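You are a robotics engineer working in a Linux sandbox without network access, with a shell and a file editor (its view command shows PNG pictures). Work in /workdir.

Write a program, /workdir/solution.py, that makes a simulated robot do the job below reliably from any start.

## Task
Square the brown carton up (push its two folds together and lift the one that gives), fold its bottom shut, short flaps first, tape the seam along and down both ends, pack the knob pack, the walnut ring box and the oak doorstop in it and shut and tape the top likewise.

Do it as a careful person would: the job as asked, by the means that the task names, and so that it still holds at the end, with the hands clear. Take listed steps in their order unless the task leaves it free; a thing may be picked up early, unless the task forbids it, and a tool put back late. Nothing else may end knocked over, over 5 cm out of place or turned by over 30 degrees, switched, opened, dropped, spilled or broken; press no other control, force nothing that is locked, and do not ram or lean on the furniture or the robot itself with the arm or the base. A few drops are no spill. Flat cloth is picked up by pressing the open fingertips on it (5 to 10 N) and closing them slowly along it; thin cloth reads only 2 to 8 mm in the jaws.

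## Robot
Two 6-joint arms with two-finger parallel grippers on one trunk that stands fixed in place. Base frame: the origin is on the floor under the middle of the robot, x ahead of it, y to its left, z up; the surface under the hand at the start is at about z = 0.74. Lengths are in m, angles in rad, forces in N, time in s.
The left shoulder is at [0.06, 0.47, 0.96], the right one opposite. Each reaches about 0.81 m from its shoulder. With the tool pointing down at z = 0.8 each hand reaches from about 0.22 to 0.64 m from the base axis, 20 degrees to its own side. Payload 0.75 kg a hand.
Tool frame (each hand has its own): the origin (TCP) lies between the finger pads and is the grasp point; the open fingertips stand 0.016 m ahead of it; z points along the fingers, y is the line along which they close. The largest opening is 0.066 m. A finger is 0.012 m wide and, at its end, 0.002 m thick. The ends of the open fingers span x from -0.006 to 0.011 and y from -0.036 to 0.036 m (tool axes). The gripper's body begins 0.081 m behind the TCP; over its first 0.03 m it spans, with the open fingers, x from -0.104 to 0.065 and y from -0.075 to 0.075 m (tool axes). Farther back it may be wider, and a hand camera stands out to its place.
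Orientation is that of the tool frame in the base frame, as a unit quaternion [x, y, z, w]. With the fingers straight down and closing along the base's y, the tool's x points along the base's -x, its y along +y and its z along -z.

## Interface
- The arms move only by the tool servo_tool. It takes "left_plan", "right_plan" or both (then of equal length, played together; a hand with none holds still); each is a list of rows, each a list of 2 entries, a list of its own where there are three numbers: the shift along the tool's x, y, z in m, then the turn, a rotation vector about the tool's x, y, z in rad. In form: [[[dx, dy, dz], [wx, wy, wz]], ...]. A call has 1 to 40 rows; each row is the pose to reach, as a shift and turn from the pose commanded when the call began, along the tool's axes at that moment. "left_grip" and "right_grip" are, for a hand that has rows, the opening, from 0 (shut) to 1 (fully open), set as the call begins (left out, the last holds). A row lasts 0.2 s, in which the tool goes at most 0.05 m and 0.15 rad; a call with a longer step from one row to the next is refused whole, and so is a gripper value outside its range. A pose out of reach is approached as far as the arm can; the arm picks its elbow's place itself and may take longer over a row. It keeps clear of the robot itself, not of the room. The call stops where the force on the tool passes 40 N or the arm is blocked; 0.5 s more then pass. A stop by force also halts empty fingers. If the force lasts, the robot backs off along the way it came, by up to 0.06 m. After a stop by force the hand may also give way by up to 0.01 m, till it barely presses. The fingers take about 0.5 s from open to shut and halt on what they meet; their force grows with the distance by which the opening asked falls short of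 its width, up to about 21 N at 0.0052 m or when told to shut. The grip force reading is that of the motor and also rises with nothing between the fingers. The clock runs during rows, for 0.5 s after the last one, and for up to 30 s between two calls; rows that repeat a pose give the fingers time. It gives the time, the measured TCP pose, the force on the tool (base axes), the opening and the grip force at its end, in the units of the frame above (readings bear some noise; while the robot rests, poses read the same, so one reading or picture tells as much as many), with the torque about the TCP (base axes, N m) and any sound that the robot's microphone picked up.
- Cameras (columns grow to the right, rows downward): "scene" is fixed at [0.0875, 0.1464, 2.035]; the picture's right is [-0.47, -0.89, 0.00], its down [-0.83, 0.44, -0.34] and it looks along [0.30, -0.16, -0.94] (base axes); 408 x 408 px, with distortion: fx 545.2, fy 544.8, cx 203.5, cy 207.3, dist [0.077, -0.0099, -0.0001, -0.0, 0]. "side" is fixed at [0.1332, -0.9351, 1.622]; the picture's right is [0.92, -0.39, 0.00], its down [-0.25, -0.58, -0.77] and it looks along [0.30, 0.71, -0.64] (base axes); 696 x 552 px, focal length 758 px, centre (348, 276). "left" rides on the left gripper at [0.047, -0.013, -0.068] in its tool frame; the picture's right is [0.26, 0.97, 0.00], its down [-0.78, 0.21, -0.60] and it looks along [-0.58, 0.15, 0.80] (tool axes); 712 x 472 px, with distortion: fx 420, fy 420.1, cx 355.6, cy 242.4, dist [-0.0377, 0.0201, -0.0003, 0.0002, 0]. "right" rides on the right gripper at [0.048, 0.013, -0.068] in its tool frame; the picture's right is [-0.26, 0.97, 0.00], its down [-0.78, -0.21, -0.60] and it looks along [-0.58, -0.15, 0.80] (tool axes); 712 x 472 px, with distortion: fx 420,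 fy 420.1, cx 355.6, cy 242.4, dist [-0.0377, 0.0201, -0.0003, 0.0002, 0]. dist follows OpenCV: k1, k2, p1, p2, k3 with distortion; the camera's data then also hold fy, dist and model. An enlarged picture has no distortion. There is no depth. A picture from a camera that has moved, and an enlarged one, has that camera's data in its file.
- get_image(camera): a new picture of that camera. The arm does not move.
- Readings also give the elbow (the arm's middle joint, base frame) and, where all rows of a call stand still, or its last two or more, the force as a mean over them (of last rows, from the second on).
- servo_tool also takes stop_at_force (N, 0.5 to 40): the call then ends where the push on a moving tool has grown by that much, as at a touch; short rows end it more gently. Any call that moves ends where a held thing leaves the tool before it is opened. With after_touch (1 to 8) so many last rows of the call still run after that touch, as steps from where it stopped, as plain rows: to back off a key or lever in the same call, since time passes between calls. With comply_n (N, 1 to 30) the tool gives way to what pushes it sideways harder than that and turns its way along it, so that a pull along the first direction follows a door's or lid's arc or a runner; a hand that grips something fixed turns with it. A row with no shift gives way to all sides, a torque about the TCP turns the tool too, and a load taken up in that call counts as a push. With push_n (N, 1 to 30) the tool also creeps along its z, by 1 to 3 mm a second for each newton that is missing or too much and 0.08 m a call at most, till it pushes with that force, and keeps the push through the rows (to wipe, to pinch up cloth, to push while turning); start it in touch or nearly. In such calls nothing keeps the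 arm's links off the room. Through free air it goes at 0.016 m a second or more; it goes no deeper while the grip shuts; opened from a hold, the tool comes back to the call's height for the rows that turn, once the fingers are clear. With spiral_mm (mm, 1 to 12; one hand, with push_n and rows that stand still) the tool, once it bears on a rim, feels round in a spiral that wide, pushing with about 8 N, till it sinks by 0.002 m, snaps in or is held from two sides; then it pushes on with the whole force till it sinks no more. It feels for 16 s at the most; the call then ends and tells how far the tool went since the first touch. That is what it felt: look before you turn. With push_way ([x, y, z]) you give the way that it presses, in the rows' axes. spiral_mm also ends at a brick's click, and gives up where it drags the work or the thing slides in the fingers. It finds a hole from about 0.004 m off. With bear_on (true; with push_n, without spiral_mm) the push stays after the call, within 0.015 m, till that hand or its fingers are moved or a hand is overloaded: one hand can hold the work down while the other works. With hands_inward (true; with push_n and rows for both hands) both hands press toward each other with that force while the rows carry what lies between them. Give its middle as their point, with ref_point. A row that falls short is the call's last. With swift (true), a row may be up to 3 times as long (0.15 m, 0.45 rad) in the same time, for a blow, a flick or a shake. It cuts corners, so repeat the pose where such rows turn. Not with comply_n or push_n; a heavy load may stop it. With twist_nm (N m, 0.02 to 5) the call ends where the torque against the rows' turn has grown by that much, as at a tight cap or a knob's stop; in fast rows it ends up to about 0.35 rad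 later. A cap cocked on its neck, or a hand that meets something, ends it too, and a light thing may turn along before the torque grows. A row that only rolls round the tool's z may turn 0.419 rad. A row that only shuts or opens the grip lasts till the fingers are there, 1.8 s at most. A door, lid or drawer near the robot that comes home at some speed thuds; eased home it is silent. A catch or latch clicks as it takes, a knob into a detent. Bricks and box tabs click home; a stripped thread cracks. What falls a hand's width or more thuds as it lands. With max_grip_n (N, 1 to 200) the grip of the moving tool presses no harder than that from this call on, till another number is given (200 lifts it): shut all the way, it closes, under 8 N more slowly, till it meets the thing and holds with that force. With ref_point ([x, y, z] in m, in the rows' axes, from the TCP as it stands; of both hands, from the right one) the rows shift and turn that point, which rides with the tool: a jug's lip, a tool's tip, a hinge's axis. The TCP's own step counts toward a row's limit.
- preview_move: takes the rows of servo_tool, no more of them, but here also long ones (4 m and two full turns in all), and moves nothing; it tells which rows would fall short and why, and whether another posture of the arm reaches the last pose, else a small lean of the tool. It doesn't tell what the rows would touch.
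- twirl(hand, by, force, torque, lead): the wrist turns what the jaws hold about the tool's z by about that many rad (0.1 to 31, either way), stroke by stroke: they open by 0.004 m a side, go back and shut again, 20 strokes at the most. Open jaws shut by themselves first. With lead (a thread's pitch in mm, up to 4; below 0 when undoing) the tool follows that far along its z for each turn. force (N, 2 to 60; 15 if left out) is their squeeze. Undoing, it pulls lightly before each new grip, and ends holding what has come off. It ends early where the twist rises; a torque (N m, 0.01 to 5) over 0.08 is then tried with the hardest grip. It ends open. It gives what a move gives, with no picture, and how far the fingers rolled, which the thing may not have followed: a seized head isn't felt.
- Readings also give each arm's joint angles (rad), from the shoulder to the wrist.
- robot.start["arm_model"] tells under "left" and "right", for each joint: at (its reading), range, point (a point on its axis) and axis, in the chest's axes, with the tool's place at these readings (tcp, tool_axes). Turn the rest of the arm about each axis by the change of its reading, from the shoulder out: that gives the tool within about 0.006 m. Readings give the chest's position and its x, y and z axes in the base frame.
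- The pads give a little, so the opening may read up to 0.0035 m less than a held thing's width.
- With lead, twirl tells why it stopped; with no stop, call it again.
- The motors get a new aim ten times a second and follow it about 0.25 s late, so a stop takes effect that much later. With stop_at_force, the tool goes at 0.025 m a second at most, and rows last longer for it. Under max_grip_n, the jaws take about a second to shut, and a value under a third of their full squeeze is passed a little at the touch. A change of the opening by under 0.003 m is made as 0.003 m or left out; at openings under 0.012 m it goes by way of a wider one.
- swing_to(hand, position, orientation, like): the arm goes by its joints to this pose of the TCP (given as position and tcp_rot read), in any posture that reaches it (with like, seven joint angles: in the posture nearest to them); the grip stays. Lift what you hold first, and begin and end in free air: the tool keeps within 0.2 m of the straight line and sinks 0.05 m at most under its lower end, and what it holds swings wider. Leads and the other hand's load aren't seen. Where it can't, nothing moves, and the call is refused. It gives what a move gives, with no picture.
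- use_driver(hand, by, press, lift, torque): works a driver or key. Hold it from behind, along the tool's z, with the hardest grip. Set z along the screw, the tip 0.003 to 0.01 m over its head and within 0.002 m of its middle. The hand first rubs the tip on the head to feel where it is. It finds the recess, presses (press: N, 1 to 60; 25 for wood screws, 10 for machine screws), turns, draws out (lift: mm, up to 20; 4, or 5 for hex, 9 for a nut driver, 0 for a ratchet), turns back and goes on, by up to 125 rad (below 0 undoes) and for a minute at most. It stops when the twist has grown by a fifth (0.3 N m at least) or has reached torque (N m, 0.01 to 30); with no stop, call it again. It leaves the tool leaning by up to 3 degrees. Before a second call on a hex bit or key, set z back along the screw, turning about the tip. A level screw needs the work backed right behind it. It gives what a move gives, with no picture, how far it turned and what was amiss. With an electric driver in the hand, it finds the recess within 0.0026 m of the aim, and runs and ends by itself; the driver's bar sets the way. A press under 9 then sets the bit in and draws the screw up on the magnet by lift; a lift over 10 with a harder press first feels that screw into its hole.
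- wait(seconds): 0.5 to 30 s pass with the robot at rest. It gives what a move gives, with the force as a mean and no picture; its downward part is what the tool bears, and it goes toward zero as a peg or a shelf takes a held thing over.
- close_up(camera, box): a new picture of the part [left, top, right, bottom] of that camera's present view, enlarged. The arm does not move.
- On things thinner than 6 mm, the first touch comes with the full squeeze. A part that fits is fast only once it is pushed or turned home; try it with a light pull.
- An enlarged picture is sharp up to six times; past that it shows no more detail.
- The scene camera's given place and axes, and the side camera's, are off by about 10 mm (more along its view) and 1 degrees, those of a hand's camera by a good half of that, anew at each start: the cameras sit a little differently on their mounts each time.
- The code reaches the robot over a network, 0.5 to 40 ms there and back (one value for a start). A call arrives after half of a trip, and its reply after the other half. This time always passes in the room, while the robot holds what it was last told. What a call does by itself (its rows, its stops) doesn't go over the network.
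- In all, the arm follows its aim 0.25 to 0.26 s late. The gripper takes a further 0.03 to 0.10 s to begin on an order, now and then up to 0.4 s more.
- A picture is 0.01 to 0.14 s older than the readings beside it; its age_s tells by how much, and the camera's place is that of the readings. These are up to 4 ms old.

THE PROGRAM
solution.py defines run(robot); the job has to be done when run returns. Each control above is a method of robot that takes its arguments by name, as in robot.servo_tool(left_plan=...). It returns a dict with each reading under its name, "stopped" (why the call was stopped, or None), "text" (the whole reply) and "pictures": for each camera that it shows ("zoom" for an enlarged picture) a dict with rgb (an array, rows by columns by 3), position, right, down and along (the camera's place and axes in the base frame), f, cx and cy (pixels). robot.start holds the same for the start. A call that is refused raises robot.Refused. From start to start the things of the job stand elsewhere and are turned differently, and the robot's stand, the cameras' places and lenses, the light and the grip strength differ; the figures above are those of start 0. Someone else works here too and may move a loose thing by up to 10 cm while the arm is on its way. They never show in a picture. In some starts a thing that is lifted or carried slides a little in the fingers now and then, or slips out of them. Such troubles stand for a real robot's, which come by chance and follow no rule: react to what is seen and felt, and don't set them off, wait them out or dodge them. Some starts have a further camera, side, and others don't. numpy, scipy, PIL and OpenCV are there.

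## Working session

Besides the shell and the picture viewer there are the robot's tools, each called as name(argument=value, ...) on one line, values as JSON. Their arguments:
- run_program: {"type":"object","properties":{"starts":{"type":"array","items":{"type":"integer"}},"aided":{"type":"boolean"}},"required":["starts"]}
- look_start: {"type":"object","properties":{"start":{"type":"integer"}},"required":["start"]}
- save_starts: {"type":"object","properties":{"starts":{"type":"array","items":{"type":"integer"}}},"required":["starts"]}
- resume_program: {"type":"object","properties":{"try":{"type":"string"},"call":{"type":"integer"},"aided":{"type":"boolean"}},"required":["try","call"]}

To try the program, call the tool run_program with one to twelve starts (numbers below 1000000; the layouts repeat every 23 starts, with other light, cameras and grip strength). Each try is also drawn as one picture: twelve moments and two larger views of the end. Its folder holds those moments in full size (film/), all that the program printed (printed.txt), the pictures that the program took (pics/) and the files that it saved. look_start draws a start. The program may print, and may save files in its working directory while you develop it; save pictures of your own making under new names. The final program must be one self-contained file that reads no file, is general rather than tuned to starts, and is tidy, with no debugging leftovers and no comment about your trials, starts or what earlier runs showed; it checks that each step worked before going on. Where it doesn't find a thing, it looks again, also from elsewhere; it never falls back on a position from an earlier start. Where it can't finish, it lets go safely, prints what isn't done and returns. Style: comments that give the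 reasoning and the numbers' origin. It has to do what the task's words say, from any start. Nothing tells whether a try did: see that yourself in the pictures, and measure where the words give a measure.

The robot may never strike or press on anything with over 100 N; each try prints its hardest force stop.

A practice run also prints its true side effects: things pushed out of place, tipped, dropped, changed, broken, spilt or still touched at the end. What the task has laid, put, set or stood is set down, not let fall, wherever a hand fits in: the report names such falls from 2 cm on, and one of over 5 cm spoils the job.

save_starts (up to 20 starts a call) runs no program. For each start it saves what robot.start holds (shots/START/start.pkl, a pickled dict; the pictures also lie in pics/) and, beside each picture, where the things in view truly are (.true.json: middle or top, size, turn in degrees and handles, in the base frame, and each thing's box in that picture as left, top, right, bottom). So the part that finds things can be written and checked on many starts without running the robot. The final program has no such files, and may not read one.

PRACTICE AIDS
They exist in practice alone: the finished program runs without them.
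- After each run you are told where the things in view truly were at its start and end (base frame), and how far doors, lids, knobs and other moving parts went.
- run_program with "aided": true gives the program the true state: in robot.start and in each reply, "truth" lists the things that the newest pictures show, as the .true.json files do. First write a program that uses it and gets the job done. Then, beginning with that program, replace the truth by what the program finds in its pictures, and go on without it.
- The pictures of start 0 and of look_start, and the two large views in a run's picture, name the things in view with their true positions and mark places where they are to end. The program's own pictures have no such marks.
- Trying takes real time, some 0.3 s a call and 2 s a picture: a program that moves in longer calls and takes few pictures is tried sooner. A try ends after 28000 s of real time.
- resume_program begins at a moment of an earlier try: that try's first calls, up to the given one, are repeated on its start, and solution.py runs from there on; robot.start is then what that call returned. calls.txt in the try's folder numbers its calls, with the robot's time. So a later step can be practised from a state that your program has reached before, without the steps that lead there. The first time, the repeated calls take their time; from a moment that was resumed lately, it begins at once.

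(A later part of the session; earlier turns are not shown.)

```bash
cd /workdir; cat src/j_tape.py src/z_job.py
```

```text
# ------------------------------------------------------------------------------------------ taping

# The gun at work, in the carton's frame: nose down, with the tape trailing toward +x.
NOSE_DOWN = turn_y(90) @ turn_x(90)
# The handle is taken just behind the roll. The gun swivels in the pads there, and slides on by some millimetres.
GUN_PIVOT = shift(-0.046, -0.017, 0.028)
GUN_HANG = shift(-0.053, -0.018, 0.032) @ turn_y(-36) @ turn_z(180) @ DOWN @ shift(z=TIP)
# Seen edge on, the gun also shows its roller and the tape that runs to it.
GUN_IN_HAND = GUN_SHAPE + [np.vstack([cylinder(141, -50, 12.5, (5, 53)), block((79,), (43,), (5, 53))])]
READY = (140, 40, -55)      # off the far end; see gun_hand
TURNING_PLACE = shift(0.43, -0.35, TABLE + 0.25)    # there the nose passes over things that are set aside


class Taper(Folder):
    """Tapes the seam with the gun in the right hand."""

    taped = False       # the gun has been all along the seam
    gun_away = False    # it has been taken up, and has not yet been seen back in its place
    gun_home = None
    roller_stop = READY
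    misses = 0          # how often the tape has not taken everywhere

    def gun_ways(self, gun, hang=34):
        """The hand's ways while the gun's nose stays on the table: as the gun swivels up in the fingers until it hangs
        at an angle, and as the hand then stands it steeply on its nose and lifts it.

        The wrist's roll has a gap of 12 degrees just about here; if need be the gun is taken and left that much askew.
        """
        def arc(stages, askew):
            return [gun @ shift(0.2 * (1 - cos(slope)), 0, 0.2 * sin(slope)) @ GUN_PIVOT @ turn_y(tilt)
                    @ turn_z(180 - askew) @ DOWN @ shift(z=0.008) for slope, tilt in stages]

        arm = self.right
        askew = next((askew for askew in (0, 3, -3, 6, -6, 9, -9, 12, -12) if arm.posture_for(
            arc([(0, 0), (45, 10)], askew - 2.5) + arc([(45, 10), (0, 0)], askew + 2.5)) is not None), 0)
        swivel, steepen = (arc(np.linspace(*ends, 9), askew) for ends in itertools.pairwise([(0, 0), (hang, 0), (hang + 22, 22)]))
        # Where the gun lies far out, the arm has to draw it in on its nose meanwhile.
        back = next(back for back in np.arange(0, 0.5, 0.01) if norm(arm.wrist(shift(-back) @ steepen[-1])) < arm.REACH - 0.015)
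        steepen = [shift(-share * back) @ pose for share, pose in zip(np.linspace(0, 1, len(steepen)), steepen)]
        return swivel, steepen + [shift(back / 2 - 0.06, 0, 0.08) @ steepen[-1]]

    def check_gun(self):
        if not 0.017 < self.right.width < 0.028:     # the handle is 24 mm thick
            raise Failed("the tape gun is not in the hand")

    def take_gun(self):
        """Takes the gun so that it sits at about 35 degrees to the hand, at which the arm gets it round both ends.

        In a light grip it swivels under its own weight. Then it is gripped hard and stood steeply on its nose
        before it is lifted, so that it swivels no farther.
        """
        arm = self.right
        self.close_in(self.gun, lambda: {arm: [shift(0.03, 0, 0.16) @ self.gun_ways(self.gun.pose)[0][0]]},
                      by_hand=True, grip=0.75)
        swivel, steepen = self.gun_ways(self.gun.pose)
        hand = swivel[0]
        self.approach({arm: [shift(z=0.1) @ hand, *swivel]})
        self.settle({arm: shift(z=0.05) @ hand})
        self.settle({arm: hand}, step=0.012)
        self.stay([arm], grip=0.0, hold=8, max_grip_n=10)
        self.check_gun()
        if self.gun_home is None or not (self.gun_away or self.gun_is_home()):      # somebody else may have moved it
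            self.gun_home = self.gun.pose
        self.held, self.gun.seen, self.gun_away = GUN_HANG, False, True
        arm.load, arm.put_back = [place(inv(self.held), solid) for solid in GUN_IN_HAND], self.put_gun_back
        self.settle({arm: swivel}, step=0.02, within=0.005, hold=3)
        self.stay([arm], grip=0.0, hold=4, max_grip_n=200)
        self.move({arm: steepen}, step=0.02)

    def see_gun(self, swivels=range(-16, 33, 8)):
        """Sees how the gun sits in the hand, and returns whether that could be made out."""
        arm = self.right
        self.check_gun()
        views = [self.hand_view(arm), self.zoom(place(arm.pose @ inv(self.held), (0.03, 0, 0.029)), 0.4)]
        self.held, support = self.seat(arm, self.held, GUN_IN_HAND, reddish, views, swivels)
        return support > 0.55

    def put_gun_back(self):
        """Goes the way of taking it backward, as the gun would jam in the fingers if it were pushed down on its nose."""
        arm, home = self.right, self.gun_home @ shift(-0.007)       # by this much it has slid on
        swivel, steepen = self.gun_ways(home)
        self.swing_gun(self.postures_for({arm: [steepen[-1], *swivel[::-1]]})[arm])
        self.see_gun()
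        swivel, steepen = self.gun_ways(home, hang=np.degrees(np.arccos(-self.held[2, 2])))
        self.learn([arm])
        self.settle({arm: [shift(z=0.012) @ pose for pose in steepen[::-1]]}, 0.004, LEVEL, step=0.02)
        self.settle({arm: swivel[::-1]}, step=0.015, within=0.004)
        self.grip([arm], 0.05)
        arm.load, self.gun.seen = [], True
        self.gun.state[:] = *self.gun_home[:2, 3], yaw_of(self.gun_home)
        self.rise([arm], 0.16)
        self.debug("gun back")
        self.park(arm)

    def tidy_gun(self):
        """Leaves the gun where it was taken from, also if it has slipped out of the hand on the way."""
        if not self.right.load:
            self.find(self.gun)
            if not self.gun_is_home():
                self.take_gun()
        if self.right.load:
            self.put_gun_back()
        self.find(self.gun)
        if not self.gun_is_home():
            raise Failed("the tape gun does not lie where it was")
        self.gun_away = False

    def gun_is_home(self):
        return np.all(np.less(distance(self.gun.pose, self.gun_home), (0.025, 0.25)))

    def gun_hand(self, x, z, lean):
        """The hand for the roller's middle at x and z (mm, from the middle of the rim) and the gun's lean toward -x.

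        The gun leans less where the arm would not reach.
        """
        roller = self.carton.facing(TAPE_YAW) @ shift(x / 1000, 0, self.rim + z / 1000)
        hands = [roller @ turn_y(-share * lean) @ NOSE_DOWN @ shift(*-ROLLER) @ self.held for share in np.linspace(1, 0.75, 16)]
        return next((hand for hand in hands if norm(self.right.wrist(hand)) < self.right.REACH), hands[-1])

    def swing_gun(self, end):
        """Swings to a posture. On the way the gun is turned low over the table, nose down so that it does not swivel."""
        def way(turn):
            hands = [TURNING_PLACE @ turn_z(first + share * turn) @ turn_y(66) @ self.held for share in np.linspace(0.15, 0.85, 4)]
            return [arm.posture, *(max(arm.solutions(hand), key=lambda joints: joints[4] * end[4]) for hand in hands), end]

        arm = self.right
        first, last = (yaw_of(arm.actual(joints) @ inv(self.held) @ turn_y(-90)) for joints in (arm.posture, end))
        ways = [way((last - first) % whole) for whole in (360, -360)]      # the wrist allows only one way round
        for posture in min(ways, key=lambda postures: np.abs(np.diff(postures, axis=0)).sum())[1:]:
            self.swing({arm: np.clip(posture, *arm.limits.T)}, hold=0)

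    def bring_gun(self):
        """Brings the gun to the far end and sees how it sits in the hand."""
        arm, stops = self.right, [(150, 70, 0), (125, -30, -62), (0, 15, 0), (-122, -18, 62)]
        self.swing_gun(self.postures_for({arm: [self.gun_hand(*stop) for stop in stops]})[arm])
        self.move({arm: self.gun_hand(*READY)}, hold=2)
        if not self.see_gun():
            raise Failed("it cannot be seen how the tape gun sits in the hand")

    def roll(self, *stops, push=None, along="xyz", within=0.003):
        """Leads the roller through stops (see gun_hand) and makes it catch up along some of the carton's axes.

        It may push with a force meanwhile. A gun that is pressed on swivels square to the card, so it is held square.
        """
        arm, frame = self.right, self.carton.facing(TAPE_YAW)[:3, :3]
        arm.point = place(inv(self.held), ROLLER)
        stops = np.vstack([np.linspace(a, b, 5)[1:] for a, b in itertools.pairwise([self.roller_stop, *stops])])
        self.roller_stop, axes = stops[-1], frame.T[[axis in along for axis in "xyz"]]
        self.move({arm: [self.gun_hand(*stop) for stop in stops]}, step=0.008, turn=0.07, push=push and {arm: frame @ push})
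        arm.slant = np.clip(arm.slant + 0.8 * rotvec_of(arm.goal @ inv(arm.pose)), -0.07, 0.07)
        if push:    # what gun and carton give is made up for
            way = arm.force / norm(push)
            arm.deeper = way * np.clip(place(arm.pose - arm.goal, arm.point) @ way, 0, 0.01)
            self.learn([arm], axes, arm.point, within)
            self.stay([arm])
        self.catch_up([arm], within, axes, arm.point)
        self.debug("roll", self.roller_stop)
        self.check_gun()

    def aim_anew(self):
        """The carton may have given way and the gun swivelled, and the tape takes only within 12 mm of the seam's line."""
        self.see_gun(swivels=(0,))
        self.glance(self.carton, glimpse=True)

    def hold_down(self, inward, up, lean):
        """The left hand steps to another place, so far inward of its crease, and presses the carton down there."""
        left, spot = self.left, self.on_long_flap(self.left, inward, up, lean)
        self.settle({left: shift(z=0.025) @ left.goal}, 0.008, np.eye(3)[2:], step=0.01)
        self.settle({left: shift(z=0.025) @ spot}, 0.003, LEVEL, step=0.01)
        self.press({left: spot}, 20, step=0.008)

    def lay_tape(self):
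        """Lays the tape up the far end, along the seam and down the near end, in one strip.

        The roller touches the ends at x = 111 and the top at z = 16. The tape takes from about 4 N on, and bridges
        up to 40 mm where it is not pressed. The gun twists in the grip unless it leans nearly the way that it pushes.
        """
        left, roll, force = self.left, self.roll, 6 + 0.5 * min(self.misses, 2)
        on_far_end, on_top, on_near_end = (-force, 0, 0), (0, 0, -8), (force + 0.5, 0, 0)
        self.roller_stop = READY
        roll((135, 5, -60), within=0.008)
        # Rolled upward, the gun would droop in the grip, so the far end is dabbed twice.
        for z, lean in ((-37, -60), (-11, -62)):
            roll((120, z, lean), within=0.004)
            roll((111, z, lean), push=on_far_end, along="y")
            roll((121, z, lean), along="")
            self.aim_anew()
        # The roller would catch under the rim, so it is lifted round the corners.
        roll((117, 22, -45), (100, 27, -20), (94, 27, -5), within=0.006)
        self.see_gun(swivels=(0,))
        roll((90, 24, -5), within=0.004)
        roll((90, 16, -5), push=on_top, along="y")
        roll((52, 16, 0), push=on_top, along="y")
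        self.hold_down(0.02, 0.006, 50)      # the tape now holds the flaps, and the left hand makes way
        roll((-20, 16, 5), push=on_top, along="y")
        roll((-90, 16, 15), push=on_top, along="y")
        lean = 76 if self.rim == RIM_BOTTOM_UP else 66      # lower down, the hand would meet the robot's stand
        roll((-94, 24, 20), (-118, 22, 45), (-122, 5, lean), within=0.01)
        self.hold_down(0.045, 0.002, 5)      # only the very ends of the fingers do not slide on card
        self.aim_anew()
        roll((-118, -10, lean), within=0.004)
        roll((-111, -10, lean), push=on_near_end, along="y")
        roll((-111, -42, lean), push=on_near_end, along="yz", within=0.004)
        # The roll would meet the rim before the blade meets the card, but the tape parts as the gun is drawn away.
        roll((-135, -36, lean - 9), (-160, -20, 45), (-165, 70, 25), along="")
        self.taped, left.busy = True, False
        self.move({left: [self.on_long_flap(left, 0.04, 0.02, 10), self.on_long_flap(left, -0.01, 0.07, 35)]})
        self.park(left)
        roll((-60, 110, 0), along="")

    def end_views(self):
        """Each hand looks at the end of the carton that is on its side, the right one from as far round as it reaches."""
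        ends = {self.left: turn_z(180) @ shift(0.1), self.right: shift(0.1) @ turn_z(-30)}
        self.approach({arm: [self.carton.facing(TAPE_YAW) @ end @ shift(0.06, 0, self.rim + 0.04) @ turn_y(35)
                             @ turn_z(180) @ DOWN] for arm, end in ends.items()}, grip=1.0, hold=2)
        views = [self.hand_view(arm) for arm in self.arms]
        self.park()
        return views

    def check_tape(self):
        """Looks at the seam from above and at each end from a hand. Taped card is redder than the card beside it."""
        def redder(view, points):
            """By how much, on the paler of the two sides of the seam."""
            def tone(*offsets):
                pixels = view.project(place(pose, np.array(points)[:, None] + np.outer(offsets, (0, 1, 0))))
                return np.median(sample(view.red, pixels), axis=1)

            return np.min([tone(*side * np.r_[0.008, 0.012, 0.016]) - tone(*side * np.r_[0.034, 0.04, 0.046])
                           for side in (1, -1)], axis=0)

        self.find_standing()
        pose, above = self.carton.facing(TAPE_YAW), self.close_view(self.carton, self.carton.state)
        near, far = self.end_views()
        # The tape measures 0.1 to 0.25 and bare card under 0.02; where the tape glares, another view shows it.
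        seam = [(x, 0, self.rim + 0.002) for x in np.linspace(-0.084, 0.084, 15)]
        along = np.mean(np.max([redder(view, seam) for view in (above, near, far)], axis=0) > 0.04)
        # Down the ends only what runs on from the rim counts, as the other side's tape comes up to meet it.
        ends = [redder(view, [(x, 0, self.rim - depth) for depth in np.arange(0.0125, 0.07, 0.005)]) > 0.07
                for view, x in ((near, -0.0985), (far, 0.0985))]
        down = [0.01 + 0.005 * np.cumprod(taped).sum() for taped in ends]
        self.debug("tape", along, down, (above, near, far))
        if along < 0.9 or min(down) < 0.033:
            self.misses += 1
            raise Failed("the tape does not run all along the seam and down both ends")

    def shut(self):
        """Shuts and tapes the upper side. After trouble it goes on from where it had got to."""
        if not self.flaps[2]:
            self.fold_short_flaps()
        if not self.taped:
            if self.gun_away:
                self.find(self.gun)
            self.fold_long_flaps()
            self.take_gun()
            self.bring_gun()
            self.lay_tape()
        self.tidy_gun()
        self.taped = False
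        self.check_tape()
        self.flaps = (90,) * 4


# ----------------------------------------------------------------------------------------- the job

class Job(Packer):
    """Runs the steps, and after any trouble gets the hands clear so that the step can begin anew."""

    def let_go(self):
        reply = self.robot.wait(seconds=1)      # fingers that have lost their load are still closing
        for arm in self.arms:
            arm.read(reply)
            arm.busy = False
            if arm.width < 0.012:   # nothing that is carried is this thin
                arm.load = []
        pinching = [arm for arm in self.arms if 0.0005 < arm.width < 0.012]
        if pinching:
            self.grip(pinching, 0.033)
        clear = self.carton.top + 0.06
        for arm in self.arms:
            back = shift(z=0.01) @ arm.goal @ shift(z=-0.025)
            low = arm.outline(arm.posture)[:, 2].min()
            if low < clear:
                with suppress(Failed):      # at the end of its reach the arm gets clear by parking
                    self.move({arm: [back, shift(z=clear - low) @ back]}, step=0.015)
        self.park()
        for arm in self.arms:
            if arm.load:
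                arm.put_back()

    def succeeds(self, step, *arguments):
        try:
            step(*arguments)
            return True
        except (Failed, self.robot.Refused) as trouble:
            print(f"Trouble: {trouble}")
        for _ in range(3):
            with suppress(Failed, self.robot.Refused):
                self.let_go()
                break
        return False

    def steps(self):
        yield "measuring the robot", self.calibrate
        yield "finding the things", self.survey
        yield "squaring the carton up", self.square_up
        yield "standing it bottom up", self.stand_up
        yield "shutting and taping the bottom", self.shut
        yield "turning it over", self.turn_over
        for item in self.items:
            yield f"packing the {item.name}", partial(self.pack, item)
        yield "shutting and taping the top", self.shut

    def square_up(self):
        self.drag()
        self.square()

    def debug(self, *a):
        pass


def run(robot):
    job = Job(robot)
    steps = list(job.steps())
    for done, (_, step) in enumerate(steps):
        if not any(job.succeeds(step) for _ in range(4)):
            print("Not done:", "; ".join(name for name, _ in steps[done:]))
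            return
    print("The carton is packed, shut and taped.")
```

```bash
cd /workdir; cat src/i_flaps.py
```

```text
# ------------------------------------------------------------------------------------------- flaps

TAPE_YAW = -36      # with the seam at this slant, the right arm gets the tape gun round both ends


def on_flap(angle, radius, gap):
    """A point outside a flap that is folded by an angle: how far inward of its crease, and how far above."""
    return radius * sin(angle) - gap * cos(angle), radius * cos(angle) + gap * sin(angle)


class Folder(Turner):
    """Folds the upper flaps.

    The fingertips hardly slide on card, so they follow the flaps' arcs. At first they also draw toward the
    creases, which holds the light carton down.
    """

    def fold_along(self, angles, hands, force, backing=None):
        """Folds in small stages with the force that the creases take, against each other or a hand that backs the carton."""
        for before, angle in itertools.pairwise(angles):
            ahead = {arm: (hands(angle + 1)[arm] - pose)[:3, 3] for arm, pose in hands(angle).items()}
            paths = together([hands(a) for a in np.linspace(before, angle, 4)])
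            push = {arm: force * way / norm(way) for arm, way in ahead.items()}
            if backing:     # its joints' friction bears the other half
                paths[backing], push[backing] = backing.goal, np.r_[-sum(push.values())[:2] / 2, backing.force[2]]
            self.move(paths, step=0.008, push=push)
            self.catch_up(ahead, within=0.004)
            self.debug(angle)
            if any((arm.goal - arm.pose)[:3, 3] @ way / norm(way) > 0.008 for arm, way in ahead.items()):
                raise Failed("the flaps jam")

    def fold_short_flaps(self):
        """Creases both short flaps far inward and holds them there, so that they stay about level by themselves.

        A flap springs back by a little less than half, and the long flaps pass over the short ones from 82 degrees on.
        """
        def tips(inward, up, lean=25):
            return {arm: self.carton.facing(-90) @ turn_z(90) @ shift(0, arm.side * (HALF_LENGTH - inward), self.rim + up)
                    @ arm.leaning(lean, 0) @ shift(x=-0.0035) for arm in self.arms}

        def hands(angle):
            inward, up = on_flap(angle, np.interp(angle, (0, 50), (0.056, 0.042)), 0.004)
            return tips(inward, up - BOARD, np.interp(angle, (100, 140), (25, 10)))

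        def plan():
            self.turn_by_flap(on_table(*WORK, -90), slack=2.0)
            return together([tips(-0.05, 0.10), tips(-0.02, 0.053), hands(90), hands(155)])

        self.close_in(self.carton, plan, grip=0.0)
        self.settle(tips(-0.02, 0.053), within=0.003)
        self.fold_along((0, 15, 35, 60, 85, 110, 135), hands, 3.5)
        self.move(together([hands(145), hands(155)]), step=0.008, push={arm: arm.force for arm in self.arms})
        self.debug(155)
        self.robot.wait(seconds=20)
        self.move(together([tips(0.03, -0.03, 15), tips(0.036, 0.05), tips(0, 0.10)]), step=0.012)
        before = self.carton.pose
        self.expect(before, self.rim, short=85)
        self.find_standing()
        self.debug("creased")
        if distance(before, self.carton.pose)[0] > 0.02:
            raise Failed("the carton slid aside as the short flaps were folded")

    def on_long_flap(self, arm, inward, up, lean=None):
        """A hand with its fingertips on its long flap; the shut right one faces the gap of the open left one.

        The right arm comes square to the seam, so it has to lean less, and the other way up, to stay within its wrist's range.
        """
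        attitude = arm.leaning(lean or 45, 90) if arm is self.left else arm.leaning(28, -90)
        return (self.carton.facing(TAPE_YAW) @ shift(-0.01, arm.side * (HALF_WIDTH - inward), self.rim + up)
                @ attitude @ shift(x=-0.0035))

    def fold_long_flaps(self):
        """Folds the long flaps in turn; then the left hand reaches over the seam and holds both, which frees the right.

        The left hand backs the wall while the right one folds, which then holds the carton down for the left one.
        """
        left, right, hand = self.left, self.right, self.on_long_flap

        def arc(arm, angle, gap=0.005):
            return {arm: hand(arm, *on_flap(angle, np.interp(angle, (0, 45), (0.054, 0.046)), gap))}

        def plan():
            (self.turn_by_walls if self.flaps[2] else self.turn_by_flap)(on_table(*WORK - 0.008, TAPE_YAW))
            return together([{arm: hand(arm, *spot) for arm in self.arms}
                             for spot in ((-0.06, 0.10), (-0.005, 0.054), (0.046, 0.005))])

        self.close_in(self.carton, plan, grip={left: 1.0, right: 0.0})
        self.settle({left: hand(left, -0.02, 0.008), **arc(right, 0, gap=0.025)}, within=0.003)
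        self.settle({left: hand(left, -0.003, 0.008), **arc(right, 0, gap=0.008)}, within=0.003, step=0.008)
        self.flaps = self.flaps[:2] + (65, 65)      # from now on they are shut, or sprung back to about 50 degrees
        self.fold_along((0, 20, 45, 70), partial(arc, right), 5.5, backing=left)
        self.press(arc(right, 90), 10, within=4, step=0.008)
        self.debug("one")
        self.settle({left: [hand(left, -0.02, 0.015), arc(left, 0, gap=0.02)[left]]}, within=0.004, step=0.015)
        self.fold_along((0, 20, 45, 70), partial(arc, left), 5.5, backing=right)
        self.move({**arc(left, 90), **arc(right, 90)}, step=0.008, push={arm: (0, 0, -7) for arm in self.arms})
        self.carton.state[4:] = 90
        self.glance(self.carton)
        self.debug("shut")
        self.settle({left: [hand(left, 0.05, 0.021, 55), hand(left, 0.082, 0.021, 58)]}, 0.006, LEVEL, step=0.008)
        self.press({left: hand(left, 0.082, 0.006, 58)}, 20, step=0.008)
        left.busy = True
        self.move({right: hand(right, 0.0, 0.10)})
        self.park(right)
        self.debug("held")
        if abs(left.pose[2, 3] - TABLE - self.rim - 0.006) > 0.007 or not self.glance(self.carton, glimpse=True):
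            raise Failed("the long flaps do not lie flat")
```

```bash
cd /workdir; cat src/f_items.py; cat src/k_pack.py; cat dev/lg.sh; cat dev/harness.py; cat dev/full.py
```

```text
# ------------------------------------------------------------------------------------ moving items

WORK = np.array([0.37, -0.03])      # where both hands reach all of the standing carton
# What the standing carton takes up as it is turned there, and the hands' bulky sides as they turn it over.
STANDING_ROOM = [place(on_table(*WORK), solid) for solid in (
    cylinder(0, 0, 125, (0, 160)), block((-50, 50), (150, 215), (0, 160)), block((-50, 50), (-215, -150), (0, 160)))]
PACKING_PLACE = on_table(*WORK) @ shift(-0.005, 0.015)      # the left arm is at full stretch here
PACK_TILT = 24      # lifts the hand's bulky side over the carton's standing flap

# A way to take an item: the arm, and the hand's pose in the item's frame.
Way = namedtuple("Way", "arm grip")


class Handler(Watcher):
    """Picks the items up and sets them aside."""

    packing = False     # the carton stands where it will while the next item is taken up

    def survey(self):
        """Finds everything, and which part of the table is there to set things on."""
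        for thing in (self.carton, self.gun, *self.items):
            self.find(thing)
        self.park()
        # The things have been laid out well clear of the stands.
        self.left.far = self.right.far = far = max(self.left.far, np.vstack(self.others(None))[:, 0].max() + 0.025)
        x, y, _ = Plan.points().T.swapaxes(1, 2)
        self.table = self.table_top(self.overview()) & (x > 0.282) & (x < far - 0.009) & (y > self.gun.state[1])
        self.feel_table()

    def table_top(self, view):
        """The cells of the grey surface that runs on from between the things without a sharp edge; its shadows are soft."""
        points = Plan.points()
        pixels = view.project(points)
        steps = cv2.morphologyEx(np.dstack([view.light, view.warm]), cv2.MORPH_GRADIENT, np.ones((3, 3))).max(2)
        light, warm, step = sample(view.light, pixels, -9.0), sample(view.warm, pixels), sample(steps, pixels)
        bare = (light > -0.7) & (light < 0.25) & (np.abs(warm) < 0.2) & (step < 0.15)
        _, parts = cv2.connectedComponents(cv2.morphologyEx(np.uint8(bare), cv2.MORPH_OPEN, np.ones((7, 7))))
        feet = np.vstack(self.others(None))
        between = Plan.covered([np.array([thing.pose[:3, 3] for thing in (self.carton, self.gun, *self.items)])])
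        top = Plan.covered([np.vstack([feet, points[np.isin(parts, parts[between]) & (parts > 0)]])], 1.0)
        return cv2.erode(np.uint8(top), np.ones((3, 3))) > 0    # which keeps things off its wooden edge

    def feel_table(self):
        """Lowers each shut hand on a bare spot until it stays behind, which ties the heights of arms and camera to the table."""
        touches = []
        for arm in self.arms:
            spots = Plan.points()[self.table & ~Plan.covered(self.others(None), 1.0, 0.035)]
            spots = (shift(*spot) @ DOWN for spot in spots[np.argsort(norm(spots - (*WORK, TABLE), axis=1))])
            spot = next(spot for spot in spots if norm(arm.wrist(spot)) < arm.REACH - 0.02)
            self.approach({arm: [shift(z=0.1) @ spot, spot]}, grip=0.0)
            self.move({arm: shift(z=0.058) @ spot})     # no thing is this tall, in case one is put there
            self.learn([arm])
            while arm.pose[2, 3] - arm.goal[2, 3] < 0.006:
                if arm.goal[2, 3] < TABLE - 0.03:
                    raise Failed("the table is not felt")
                self.rise([arm], -0.008 if arm.goal[2, 3] > TABLE + 0.01 else -0.004)
            touches.append((arm, arm.joints, inv(arm.nominal(arm.joints)) @ arm.reading))
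            self.debug("felt %.4f" % arm.pose[2, 3])
            self.rise([arm], 0.1)
            self.park(arm)
            for thing in (self.carton, *self.items):
                self.find(thing)
            if (Plan.covered(self.others(None), 1.0, 0.018) & Plan.covered([spot[None, :3, 3]])).any():
                raise Failed("something has been put where the table was to be felt")
        self.touches = touches
        self.solve()

    @staticmethod
    def over(hand):
        """A pose short of a grip, from which the hand's camera sees what is to be gripped."""
        return shift(z=0.03) @ hand @ shift(0.02, 0, -0.05)

    def in_the_way_of(self, item, *more, margin=0.0):
        """Heights over the table, each with the cells in which something reaches up to it."""
        solids = self.others(item) + list(more)
        return [(high, Plan.covered([s for s in solids if low < s[:, 2].max() - TABLE <= high], 1.0, margin))
                for low, high in ((0.015, 0.042), (0.042, 0.065), (0.065, 0.18))]

    def can_work(self, arm, hand, item, blocked):
        """Whether the arm gets down to a grip on the table, with room for the opened fingers."""
        if norm(arm.wrist(hand)) > arm.REACH - 0.005:
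            return False
        solids = [np.vstack(ends) for ends in zip(hand_at(hand, item.opening), hand_at(self.over(hand), item.opening))]
        if any(cells.any() and (Plan.covered(solids, height) & cells).any() for height, cells in blocked):
            return False
        posture = arm.posture_for([hand, self.over(hand)])
        return posture is not None and posture[4] > 0 and arm.stays_clear([posture], TABLE + 0.003, margin=0.01)

    def ways(self, item, pose, blocked, leans):
        """The ways to take an item at a pose: those that serve for packing, and others for each of the leans.

        A hand that tilts along the item, or leans a little across it, reaches farther.
        """
        grips = [item.grip(turn, item.off_centre, PACK_TILT) for turn in range(0, 360, item.period)]
        for lean, tilt, turn in itertools.product(leans, (20, 0, 45, -20, -45), range(0, 360, min(item.period, 180))):
            along = 0.03 * cos(turn) if item.period == 360 else -0.8 * item.off_centre * tilt / 45
            grips.append(item.grip(turn, along, tilt, lean))
        return (Way(arm, grip) for grip, arm in itertools.product(grips, self.arms)
                if self.can_work(arm, pose @ grip, item, blocked))

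    def free_spots(self, item, zones):
        """Poses for the item on the table, outside the zones and clear of all else; the remotest first."""
        gun = place(self.gun.pose, np.vstack([*GUN_SHAPE, ROLLER]))
        taken = [Plan.covered(self.others(item), 1.0, 0.018), Plan.covered([gun], 1.0, 0.045), *zones]
        free, points, spots = np.uint8(self.table & ~np.any(taken, axis=0)), Plan.points(), []
        for yaw in range(0, 360, 30):
            corners = place(turn_z(yaw), item.shape()[0])[:, :2] / Plan.CELL + 17
            footprint = cv2.fillConvexPoly(np.zeros((35, 35), np.uint8), cv2.convexHull(np.int32(corners + 0.5)), 1)
            spots += [(x, y, yaw) for x, y, _ in points[cv2.erode(free, footprint) > 0]]
        spots = np.random.default_rng(0).permutation(spots)[:400]
        return [on_table(*spot) for spot in sorted(spots, key=lambda spot: -spot[0] - abs(spot[1]))]

    def plan_move(self, item, zones):
        """A way and a spot outside the first zone, and as many more as can be; if possible one to pack the item from.

        Where no arm reaches both the item and such a spot, it is a spot from which the other arm can go on.
        """
        def moves(start, spots, leans):
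            ways = list(self.ways(item, start, now, leans))
            return ((way, spot) for spot in spots for way in ways if self.can_work(way.arm, spot @ way.grip, item, now))

        now = self.in_the_way_of(item)
        carton = place(self.carton.facing(0) if self.packing else PACKING_PLACE, block((-105, 105), (-76, 76), (0, 166)))
        later, ample = (self.in_the_way_of(item, carton, margin=margin) for margin in (0, 0.008))
        midway = self.free_spots(item, [])
        midway.sort(key=lambda spot: norm(spot[:2, 3] - (0.3, -0.1 * np.sign(item.state[1]))))
        demands = [(zones[:count], leans) for count in range(len(zones), 0, -1) for leans in ((), (0,))]
        for outside, leans in demands or [([], ())]:
            goals = [spot for spot in self.free_spots(item, outside) if any(self.ways(item, spot, later, leans))]
            goals.sort(key=lambda spot: not any(self.ways(item, shift(0.008) @ spot, ample, leans)))    # some to spare
            relays = (move for move in itertools.islice(moves(item.pose, midway, (0, 15, -15)), 0, 100, 10)
                      if any(moves(move[1], goals, (0,))))
            direct = itertools.chain(moves(item.pose, goals, (0,)), moves(item.pose, goals, (15, -15)))
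            if move := next(direct, None) or next(relays, None):
                return move
        return None

    def seat(self, arm, grip, shape, field, views, swivels=(0,)):
        """Sees how a thing sits in the fingers, where it may slide and swivel. Returns that grip and how well it fits."""
        def solids(x):
            return [place(arm.pose @ motion(x[:3], x[3:]) @ inv(grip), solid) for solid in shape]

        spread = np.array([0.005, 0.001, 0.005, 0.02, 0.07, 0.02])
        found, support, _ = max((fit(views, field, solids, np.radians([0, 0, 0, 0, swivel, 0]), spread)
                                 for swivel in swivels), key=lambda result: result[1])
        self.debug("seat", found, support, (views, solids(found), arm.pose))
        grip = grip @ inv(motion(found[:3], found[3:])) if support > 0.55 else grip
        arm.load = [place(inv(grip), solid) for solid in shape]
        return grip, support

    def check_hold(self, arm, item, grip):
        if arm.width < 0.012:
            raise Failed(f"the {item.name} is not in the hand")
        return self.seat(arm, grip, item.shape(), item.field, [self.hand_view(arm)])[0]

    def pick(self, item, choose):
        """Takes the item up as choose() has it, which returns a way and a place; returns arm, grip and that place."""
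        def plan():
            chosen[:] = way, _ = choose()
            hand = item.pose @ way.grip
            return {way.arm: [self.over(hand), hand]}

        chosen = []
        self.close_in(item, plan, by_hand=True, grip=item.opening / FULL_OPEN)
        (arm, grip), target = chosen
        hand = item.pose @ grip
        self.settle({arm: shift(z=0.028) @ hand}, step=0.015)
        self.settle({arm: hand}, step=0.01, within=0.0025)
        self.grip([arm], 0)
        item.seen = False
        arm.load = [place(inv(grip), solid) for solid in item.shape()]
        arm.put_back = partial(self.set_down, arm, item, grip, item.pose)
        self.move({arm: [shift(z=0.025) @ hand, self.over(hand)]}, step=0.015)
        if abs(arm.width - item.width) > 0.008:
            raise Failed(f"the {item.name} is not held squarely")
        self.check_hold(arm, item, grip)
        return arm, grip, target

    def set_down(self, arm, item, grip, spot):
        self.approach({arm: [self.over(spot @ grip), spot @ grip]}, hold=2)
        self.learn([arm])
        seat = self.check_hold(arm, item, grip)
        # What has swivelled in the fingers is levelled by the table.
        hand = shift(*(spot @ seat)[:3, 3] - (spot @ grip)[:3, 3]) @ spot @ grip
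        self.settle({arm: shift(z=0.025) @ hand}, within=0.003)
        self.settle({arm: hand}, step=0.008, within=0.003)
        self.grip([arm], item.opening)
        arm.load = []
        item.state, item.seen = np.r_[spot[:2, 3], yaw_of(spot)], True
        self.move({arm: [shift(z=0.025) @ hand, self.over(hand)]})
        self.park(arm)

    def set_aside(self, item, zones):
        def choose():
            if move := self.plan_move(item, zones):
                return move
            raise Failed(f"there is no room for the {item.name}")

        self.find(item)
        arm, grip, spot = self.pick(item, choose)
        self.set_down(arm, item, grip, spot)

    def rearrange(self, misplaced, zones):
        """Sets items aside until none is misplaced. Where one cannot be moved, its neighbour makes room for the hand."""
        stuck = []
        for _ in range(10):
            for item in self.items:
                self.find(item)
            if not any(map(misplaced, self.items)):
                return
            # From left to right, as the room on the left is scarce and only the left arm reaches it.
            item = min(filter(misplaced, self.items), key=lambda item: (stuck.count(item), -item.state[1]))
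            neighbours = sorted(self.items, key=lambda other: norm(other.state[:2] - item.state[:2]))[1:]
            if stuck.count(item) > len(neighbours) + 1:
                break
            if item in stuck and neighbours:
                self.succeeds(self.set_aside, neighbours[(stuck.count(item) - 1) % len(neighbours)],
                              [Plan.covered(item.solids(), margin=0.11), *zones, Plan.covered(STANDING_ROOM)])
            if not self.succeeds(self.set_aside, item, zones):
                stuck.append(item)
        raise Failed("the items cannot be put where they are needed")

    def make_room(self, needed, *later):
        """Clears the items from under the solids of the next step, and if possible from those of later ones."""
        crowded = Plan.covered(needed, margin=0.008)
        self.rearrange(lambda item: (Plan.covered(item.solids()) & crowded).any(),
                       [Plan.covered(solids, margin=0.016) for solids in (needed, *later, STANDING_ROOM)])


# ----------------------------------------------------------------------------------------- packing

# Where the fingertips let each item go along the seam, how the hand leans for that, and how high the item then is.
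# The finger rail just fits between the short flaps, so the hand leans to reach toward the ends.
STOWAGE = {"knob pack": (0.048, 20, 0.018), "oak doorstop": (-0.048, -20, 0.018), "walnut ring box": (-0.003, 0, 0.008)}
FLOOR = 0.008


class Packer(Taper):
    """Lays the items side by side across the upright carton."""

    def stow_path(self, arm, item, grip):
        """The hand's poses from over the carton down to where it lets go.

        The item goes in at the middle. Lower down it moves close to the far long wall, which makes room for the
        hand's camera on the near side and brings the hand's bulky side clear of the far flap.
        """
        along, lean, high = STOWAGE[item.name]
        nominal = turn_y(-PACK_TILT) @ DOWN
        grip = turn_z(90 * round(yaw_of(nominal @ inv(grip)) / 90)) @ grip
        off_centre = grip[0, 3]

        def hand(share, across, up):
            tip = (share * along, -arm.side * across, FLOOR + grip[2, 3] + up)
            return self.carton.facing(0) @ shift(*tip) @ turn_y(-share * lean) @ turn_z(-90 * arm.side) @ nominal

        aside = min(0.048, off_centre + 0.060 - np.vstack(item.shape())[:, 0].max())
        return [hand(0, off_centre - 0.03, 0.20), hand(0, off_centre, 0.175), hand(0, off_centre, 0.135),
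                hand(0, aside, 0.085), hand(1, aside, 0.06), hand(1, aside, high)]

    def packing_ways(self, item):
        return self.ways(item, item.pose, self.in_the_way_of(item), leans=())

    def gets_at(self, item, carton):
        """Whether the item could be taken for packing, at once or after being set elsewhere, with the carton at a pose."""
        state, self.carton.state = self.carton.state, np.r_[carton[:2, 3], 0, self.carton.state[3:]]
        result = any(self.packing_ways(item)) or self.plan_move(item, [])
        self.carton.state = state
        return result

    def pack(self, item):
        def choose():
            aside = PACKING_PLACE @ shift(y=-0.14 if item.state[1] > -0.06 else 0.08)
            if not self.gets_at(item, self.carton.facing(0)) and self.gets_at(item, aside):
                self.turn_by_flap(aside, slack=2.5)     # the other hand slides it back
            self.rearrange(lambda other: other is item and not any(self.packing_ways(item)), [])
            return next(self.packing_ways(item)), None

        self.packing = False
        self.turn_by_flap(PACKING_PLACE, slack=1.25)
        self.packing = True
        self.find(item)
        arm, grip, _ = self.pick(item, choose)
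        if not self.in_place(PACKING_PLACE, slack=2.5):
            self.turn_by_flap(PACKING_PLACE, slack=1.25)
        arm.busy = True
        self.close_in(self.carton, lambda: {arm: self.stow_path(arm, item, grip)})
        path = self.stow_path(arm, item, self.check_hold(arm, item, grip))
        self.settle({arm: path[1]})
        for pose in path[2:]:
            self.settle({arm: pose}, step=0.01, turn=0.08, within=0.003)
            self.debug("stow")
        if arm.width < item.width - 0.007:
            raise Failed(f"the {item.name} is no longer in the hand")
        self.grip([arm], item.width + 0.01)
        arm.load, arm.busy = [], False
        self.items.remove(item)
        self.move({arm: path[-2::-1]}, step=0.015)
        self.debug("packed")
        self.park(arm)
#!/bin/bash
# lg.sh n [pattern]: key lines of the logs of the last n runs
cd /workdir/runs; for d in $(ls | sort -n | tail -${1:-1}); do echo "## $d $(grep '^==' $d/log.txt | tr -d '=' | tr '\n' ' ')"; grep -E "${2:-FAIL|STOP|SOUND|NOT DONE|tape |Error|line }" $d/log.txt | cut -c1-150 | head -${3:-14}; done


# ================= development harness (not part of the final program) =================
import pickle, os, time, traceback
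np.set_printoptions(precision=4, suppress=True, linewidth=200)
import sys,types
def _reg():
    m=types.ModuleType(__name__); m.__dict__.update(globals()); sys.modules[__name__]=m
class Spy:
    def __init__(s,r,n=0): s.r=r; s.n=n; s.start=r.start; s.Refused=r.Refused; s.last=r.start; s.T={}; s.note(r.start); s.g=None
    def note(s,r):
        s.last=r
        for t in r.get('truth',[]): s.T[t['name']]=dict(t,n=s.n)
    def __getattr__(s,name):
        def f(**k):
            r=getattr(s.r,name)(**k); s.n+=1; _trace(s,name,k,r); s.note(r)
            if r.get('stopped'): print(s.n,'STOP',r['stopped'][:110])
            if r.get('sound'): print(s.n,'SOUND',r['sound'])
            return r
        return f
    def car(s,tag=''):
        T={t['name'].replace('brown carton','').strip():t for t in s.last.get('truth',[]) if 'brown carton' in t['name']}
        c=T.get(''); w=T.get('left wall') or T.get('right wall') or {}
        print(s.n,tag,':',*((*np.int32(np.round(np.array(c['centre'])*1e3)),int(c['yaw']),c['tilt']) if c else ()),'W',w.get('now'),' '.join(''.join(x[0] for x in n.split()[:2])+f"{t['now']:.0f}" for n,t in sorted(T.items(),key=lambda a:a[0].split()[1:]+[a[0]]) if 'flap' in n and abs(t['now'])>2),end='')
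def dump(obj,f):
    _reg(); r=obj.robot; obj.robot=None
    try: pickle.dump(obj,open(f,'wb'))
    finally: obj.robot=r
def load(f,robot=None):
    _reg(); o=pickle.load(open(f,'rb')); o.robot=robot; return o
_play=Mover.play
def _dplay(s,postures,**k):
    n0=s.robot.n
    try: _play(s,postures,**k)
    except Failed as e:
        print(s.robot.n,'PLAY',str(e)[:130])
        if 'row' in str(e) and 'force' not in str(e):
            for a,P in postures.items():
                P=np.array(P); i=np.argmin([distance(a.nominal(q),a.reading)[1]+5*distance(a.nominal(q),a.reading)[0] for q in P]); print('   ',a.name,i,len(P),'plan',P[i],'read',a.joints)
        raise
Mover.play=_dplay
QUIET=False
def _note(s,thing,views,state,support,in_sight):
    R=s.robot; n={'carton':'brown carton','tape gun':'red tape gun'}.get(thing.name,thing.name); t=R.T.get(n)
    if not(QUIET and support>=.8 and in_sight>=.35): print(R.n,'see',thing.name[:6],np.round(state[:2]*1e3).astype(int),np.round(state[2:]).astype(int),'%.2f %.2f'%(support,in_sight),'|',t and (t['centre'][:2],t['yaw']) if t and t['n']>=R.n-1 else '')
    for i,v in enumerate(views):
        im=np.uint8(np.clip(v.rgb,0,255)).copy()
        for q in thing.outline(state): cv2.polylines(im,[cv2.convexHull(np.int32(v.project(q)*16))],True,(0,255,0) if support>=.7 and in_sight>=.25 else (255,0,0),1,cv2.LINE_AA,4)
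        cv2.putText(im,f'{R.n} {support:.2f}',(4,22),0,0.8,(0,0,255),2); cv2.imwrite(f'see_{R.n:03d}_{i}.jpg',im[...,::-1])
Watcher.note=_note
def _dbg(s,*a):
    R=s.robot
    if isinstance(a[0],str) and a[0]=='seat':
        print(R.n,'hold',a[0][:4],np.r_[a[1][:3]*1e3,np.degrees(a[1][3:])].round().astype(int),'%.2f'%a[2],['%.3f'%h.width for h in s.arms]); return
    if R.aided and not any(t["name"]=="brown carton" for t in R.last.get("truth",[])): R.get_image(camera="scene")
    R.car(' '.join(str(np.round(x).astype(int) if isinstance(x,list) else x) for x in a if isinstance(x,(str,int,float)) or isinstance(x,list) and len(x)==3))
    for h in s.arms: print(' |',h.name[0],*((h.goal-h.pose)[:3,3]*1e3).round().astype(int),'w%.0f'%(h.width*1e3),end='')
    print()
Job.debug=_dbg
def begin(robot,res=None):
    R=Spy(robot,res[1] if res else 0); R.aided='truth' in robot.start
    R.g=load(f'/workdir/runs/{res[0]}/at_{res[1]}.pkl',R) if res else Job(R)
    return R.g
def mark(g,tag):
    print('==',tag,g.robot.n); dump(g,f'at_{g.robot.n}.pkl')
SHOT=[0]
def shot(g,tag,point=None,size=0.4,side=True,hand=None):
    """debug pictures: scene zoom and side zoom about a point"""
    R=g.robot; point=np.array(point if point is not None else (*g.carton.state[:2],0.84)); ims=[]
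    ims.append(g.zoom(point,size).rgb)
    if side and 'side' in R.start['pictures']:
        v=View(R.start['pictures']['side'],np.eye(4)); h=size/2/v.pixel_size(point); u,w=np.clip(v.project(point),h,v.size-h)
        ims.append(R.close_up(camera='side',box=[int(u-h),int(w-h),int(u+h),int(w+h)])['pictures']['zoom']['rgb'])
    if hand: ims.append(R.get_image(camera=hand)['pictures'][hand]['rgb'])
    for i,im in enumerate(ims):
        im=np.uint8(np.clip(im,0,255)).copy(); cv2.putText(im,f'{R.n} {tag}',(4,26),0,0.9,(255,0,0),2); cv2.imwrite(f'shot_{R.n:03d}_{i}.jpg',im[...,::-1])
def guarded(f):
    def run(robot):
        try: f(robot)
        except Exception:
            t=traceback.format_exc().splitlines(); print('\n'.join([l.strip()[20:] for l in t if l.strip().startswith('File')][-5:]+t[-1:]))
        robot.close_up(camera='scene',box=[0,0,20,20])
    return run
TRACE=[False]
_play2=Mover.play
def _tplay(s,postures,**k):
    try: _play2(s,postures,**k)
    finally:
        if TRACE[0]:
            L=s.robot.last
            print(s.robot.n,*[f"{h.name[0]} {(h.pose[:3,3]*1e3).round().astype(int)} c{((h.command-h.reading)[:3,3]*1e3).round().astype(int)} F{np.round(L[h.name+'_wrist_force']).astype(int)}".replace('  ',' ').replace('[ ','[') for h in postures])
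Mover.play=_tplay
_dbg0=Job.debug
def _dbg2(s,*a):
    if isinstance(a[0],str) and a[0]=='tape':
        print(s.robot.n,'tape %.2f'%a[1],np.round(np.array(a[2])*1e3))
        for i,v in enumerate(a[3]): cv2.imwrite(f'tape_{s.robot.n:04d}_{i}.jpg',np.uint8(np.clip(v.rgb,0,255))[...,::-1])
    elif VERB[0] or (isinstance(a[0],str) and a[0] in KEY): _dbg0(s,*a)
VERB=[True]; KEY=set()
Job.debug=_dbg2
def flow(g,first=0,last=99,tries=4):
    steps=[("cal",g.calibrate),("survey",g.survey),("square",g.square_up),("stand",g.stand_up),("bottom",g.shut),("over",g.turn_over)]+[(n,partial(lambda n:g.pack(next(i for i in g.items if n in i.name)),n)) for n in("knob","doorstop","ring")]+[("top",g.shut)]
    for name,step in steps[first:last]:
        if not any(g.succeeds(step) for _ in range(tries)): print('NOT DONE',name); return
        mark(g,name)
import builtins
def print(*a,**k):
    with open('log.txt','a') as f: builtins.print(*a,**k,file=f)
_succ=Job.succeeds
def _dsucc(s,step,*a):
    def wrapped(*a):
        try: step(*a)
        except Exception as e:
            t=traceback.extract_tb(e.__traceback__); print(s.robot.n,'FAIL','>'.join(f.name for f in t[1:] if f.name[0] not in '_<' and f.name not in('play','move','stay'))[:110],':',str(e)[:100])
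            try: shot(s,'fail',size=0.6,side=False)
            except Exception: pass
            raise
    return _succ(s,wrapped,*a)
Job.succeeds=_dsucc
_lg=Job.let_go
def _dlg(s):
    try: _lg(s)
    except Exception as e:
        print(s.robot.n,'FAIL let_go','>'.join(f.name for f in traceback.extract_tb(e.__traceback__)[1:] if f.name[0] not in '_<')[:80],str(e)[:100]); raise
Job.let_go=_dlg
def _trace(s,name,k,r):
    g=getattr(s,'g',None)
    with open('trace.txt','a') as f:
        fr=[x.name for x in traceback.extract_stack()[::-1] if x.name not in('play','move','stay','_dplay','_tplay','f','_trace','<dictcomp>','<genexpr>')][:2]
        o=[str(s.n),name[:5],'<'.join(fr)]
        if g and name=='servo_tool':
            for h in g.arms:
                if h.name+'_plan' in k:
                    j=np.delete(r[h.name+'_joint angles'],2); p=h.actual(j)[:3,3]
                    o.append(f"{h.name[0]} {(p*1e3).round().astype(int)} c{((place(h.command@shift(z=-TIP)@motion(*k[h.name+'_plan'][-1]),(0,0,TIP))-h.nominal(j)[:3,3])*1e3).round().astype(int)} F{np.round(r[h.name+'_wrist_force']).astype(int)} w{r[h.name+'_grip_width']*1e3:.0f}")
        for t in r.get('truth',[]):
            if t['name'] in('brown carton','knob pack','walnut ring box','oak doorstop','red tape gun'):
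                old=s.T.get(t['name']); c=np.array(t['centre'])
                if old is None or norm(c-old['centre'])>0.008: o.append(f"[{t['name'].split()[-1]} {(c*1e3).round().astype(int)} {t['yaw']:.0f} t{t.get('tilt',0):.0f}]")
        builtins.print(' '.join(' '.join(o).split()).replace('[ ','['),file=f)
def true_roller(g):
    """true roller in the true carton frame (mm), carton centre and yaw, twist of the gun against what is reckoned"""
    R=g.robot
    if not all(any(t['name']==n for t in R.last.get('truth',[])) for n in('brown carton','red tape gun')): R.get_image(camera='scene')
    c,u=R.T['brown carton'],R.T['red tape gun']; yaw=TAPE_YAW+wrap(c['yaw']-TAPE_YAW,180); F=turn_z(yaw)
    side=np.sign((g.carton.state[:2]-c['centre'][:2])@F[:2,1]); C=shift(*c['centre'][:2],TABLE+g.rim)@F@shift(y=side*0.067)
    G=g.right.pose@inv(g.held); d=np.subtract(u['handles'][0],u['centre']); d=d/norm(d)
    loc=G[:3,:3].T@d; a0=np.degrees(np.arctan2(-17,-94)); tw=wrap(np.degrees(np.arctan2(loc[1],loc[0]))-a0); sw=np.degrees(np.arcsin(loc[2]))
    Gt=G@turn_y(sw)@turn_z(tw); Gt[:3,3]=np.array(u['centre'])-Gt[:3,:3]@(0,0,0.029)
    I=lambda v:' '.join('%d'%round(x) for x in v)
    return f"true [{I(place(inv(C)@Gt,ROLLER)*1e3)}] own [{I(place(inv(C)@G,ROLLER)*1e3)}] tw {tw:.0f} sw {sw:.0f} C {I(C[:2,3]*1e3)} {yaw:.0f} fl {max(abs(t['now']-90) for n,t in R.T.items() if 'flap' in n and 'now' in t and ('front' in n or 'back' in n) and ('bottom' in n)==(g.rim==RIM_BOTTOM_UP)):.0f} lead {I(F[:3,:3].T@g.right.lead*1e3)} d{norm(g.right.deeper)*1e3:.0f}"+('' if u['n']>=R.n-1 else ' OLD')
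_dbg3=Job.debug
def _dbg4(s,*a):
    if isinstance(a[0],str) and a[0]=='roll' and s.robot.aided: print(s.robot.n,'roll',*np.round(a[1]).astype(int),true_roller(s))
    else: _dbg3(s,*a)
Job.debug=_dbg4
_lt=Job.lay_tape
def _dlt(s): mark(s,'gun'); _lt(s)
Job.lay_tape=_dlt
@guarded
def run(robot):
    global QUIET; QUIET=False
    flow(begin(robot),tries=4)
```

```bash
cd /workdir; ls runs/100_start48 | head -80; tail -40 runs/100_start48/log.txt | cut -c1-220
```

```text
calls.txt
film.png
log.txt
printed.txt
see_055_0.jpg
see_057_0.jpg
see_059_0.jpg
see_061_0.jpg
see_063_0.jpg
see_083_0.jpg
see_084_0.jpg
see_085_0.jpg
see_086_0.jpg
see_104_0.jpg
see_105_0.jpg
see_106_0.jpg
see_107_0.jpg
see_108_0.jpg
see_110_0.jpg
see_112_0.jpg
see_113_0.jpg
see_114_0.jpg
see_115_0.jpg
see_117_0.jpg
see_138_0.jpg
see_139_0.jpg
see_140_0.jpg
see_141_0.jpg
see_143_0.jpg
see_164_0.jpg
see_165_0.jpg
see_166_0.jpg
see_170_0.jpg
see_183_0.jpg
see_185_0.jpg
see_186_0.jpg
see_187_0.jpg
see_188_0.jpg
see_190_0.jpg
see_209_0.jpg
see_210_0.jpg
see_211_0.jpg
see_214_0.jpg
see_217_0.jpg
see_234_0.jpg
see_236_0.jpg
see_237_0.jpg
see_239_0.jpg
see_246_0.jpg
see_248_0.jpg
see_250_0.jpg
see_252_0.jpg
see_254_0.jpg
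see_257_0.jpg
see_261_0.jpg
see_274_0.jpg
see_275_0.jpg
see_277_0.jpg
see_290_0.jpg
see_291_0.jpg
see_292_0.jpg
see_293_0.jpg
see_294_0.jpg
see_296_0.jpg
see_305_0.jpg
see_307_0.jpg
see_329_0.jpg
see_338_0.jpg
see_340_0.jpg
see_371_0.jpg
see_379_0.jpg
see_412_0.jpg
see_437_0.jpg
see_438_0.jpg
see_445_0.jpg
see_446_0.jpg
see_447_0.jpg
see_448_0.jpg
see_451_0.jpg
see_458_0.jpg
666 shut : 319 -99 790 142 90 W 87.0 bb90 fb90 lb90 bt90 ft90 lt90 rt90 | l 2 0 1 w66 | r 1 2 4 w0
671 held : 319 -99 790 142 90 W 87.0 bb90 fb90 lb90 bt86 ft90 lt90 rt90 | l 5 5 2 w66 | r -1 -1 6 w0
672 see carton [359 -38] [-37  -3  71  96  90  90] 0.95 0.69 | ([0.319, -0.099], 142.0)
674 see tape g [ 415 -448] [17] 0.99 0.47 | ([0.409, -0.453], 17.0)
690 STOP stopped in row 7 (right hand): the held thing left the tool; the commanded pose is now the measured one
690 PLAY stopped in row 7 (right hand): the held thing left the tool; the commanded pose is now the measured one
    right 5 13 plan [ 0.49   -0.1483  1.8525 -0.321   1.1124  0.6612] read [ 0.485 -0.136  1.862 -0.311  1.11   0.634]
690 FAIL shut>bring_gun>swing_gun>swing : stopped in row 7 (right hand): the held thing left the tool; the commanded pose is now the measured 
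Trouble: stopped in row 7 (right hand): the held thing left the tool; the commanded pose is now the measured one
696 see tape g [ 344 -519] [172] 0.13 1.00 | ([0.395, -0.549], 150.0)
698 see tape g [ 350 -519] [170] 0.14 0.97 | ([0.395, -0.549], 150.0)
700 see tape g [303 313] [-158] 0.00 0.18 | ([0.395, -0.549], 150.0)
702 see tape g [ 344 -519] [172] 0.13 1.00 | ([0.395, -0.549], 150.0)
705 see tape g [ 567 -633] [-28] 0.36 0.85 | ([0.395, -0.549], 150.0)
708 see tape g [ 414 -546] [134] 0.60 0.42 | ([0.395, -0.549], 150.0)
711 see tape g [ 558 -635] [-30] 0.35 1.00 | ([0.395, -0.549], 150.0)
714 see tape g [ 595 -215] [90] 0.14 1.00 | ([0.395, -0.549], 150.0)
714 FAIL shut>find : the tape gun is not to be seen
Trouble: the tape gun is not to be seen
718 see tape g [ 349 -520] [171] 0.15 0.98 | ([0.395, -0.549], 150.0)
720 see tape g [ 343 -521] [172] 0.13 1.00 | ([0.395, -0.549], 150.0)
722 see tape g [342 331] [-158] 0.00 0.18 | ([0.395, -0.549], 150.0)
724 see tape g [ 334 -507] [162] 0.15 0.95 | ([0.395, -0.549], 150.0)
727 see tape g [ 531 -614] [-28] 0.34 0.92 | ([0.395, -0.549], 150.0)
730 see tape g [ 414 -546] [134] 0.61 0.41 | ([0.395, -0.549], 150.0)
733 see tape g [ 565 -639] [-30] 0.35 1.00 | ([0.395, -0.549], 150.0)
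736 see tape g [ 595 -215] [90] 0.20 1.00 | ([0.395, -0.549], 150.0)
736 FAIL shut>find : the tape gun is not to be seen
Trouble: the tape gun is not to be seen
740 see tape g [ 348 -520] [171] 0.14 0.97 | ([0.395, -0.549], 150.0)
742 see tape g [ 343 -521] [172] 0.14 0.98 | ([0.395, -0.549], 150.0)
744 see tape g [282 304] [-158] 0.00 0.18 | ([0.395, -0.549], 150.0)
746 see tape g [ 347 -522] [174] 0.13 0.96 | ([0.395, -0.549], 150.0)
749 see tape g [ 540 -619] [-29] 0.33 1.00 | ([0.395, -0.549], 150.0)
752 see tape g [ 414 -546] [134] 0.60 0.42 | ([0.395, -0.549], 150.0)
755 see tape g [ 541 -625] [-30] 0.38 1.00 | ([0.395, -0.549], 150.0)
758 see tape g [ 600 -207] [87] 0.20 1.00 | ([0.395, -0.549], 150.0)
758 FAIL shut>find : the tape gun is not to be seen
Trouble: the tape gun is not to be seen
NOT DONE top
```

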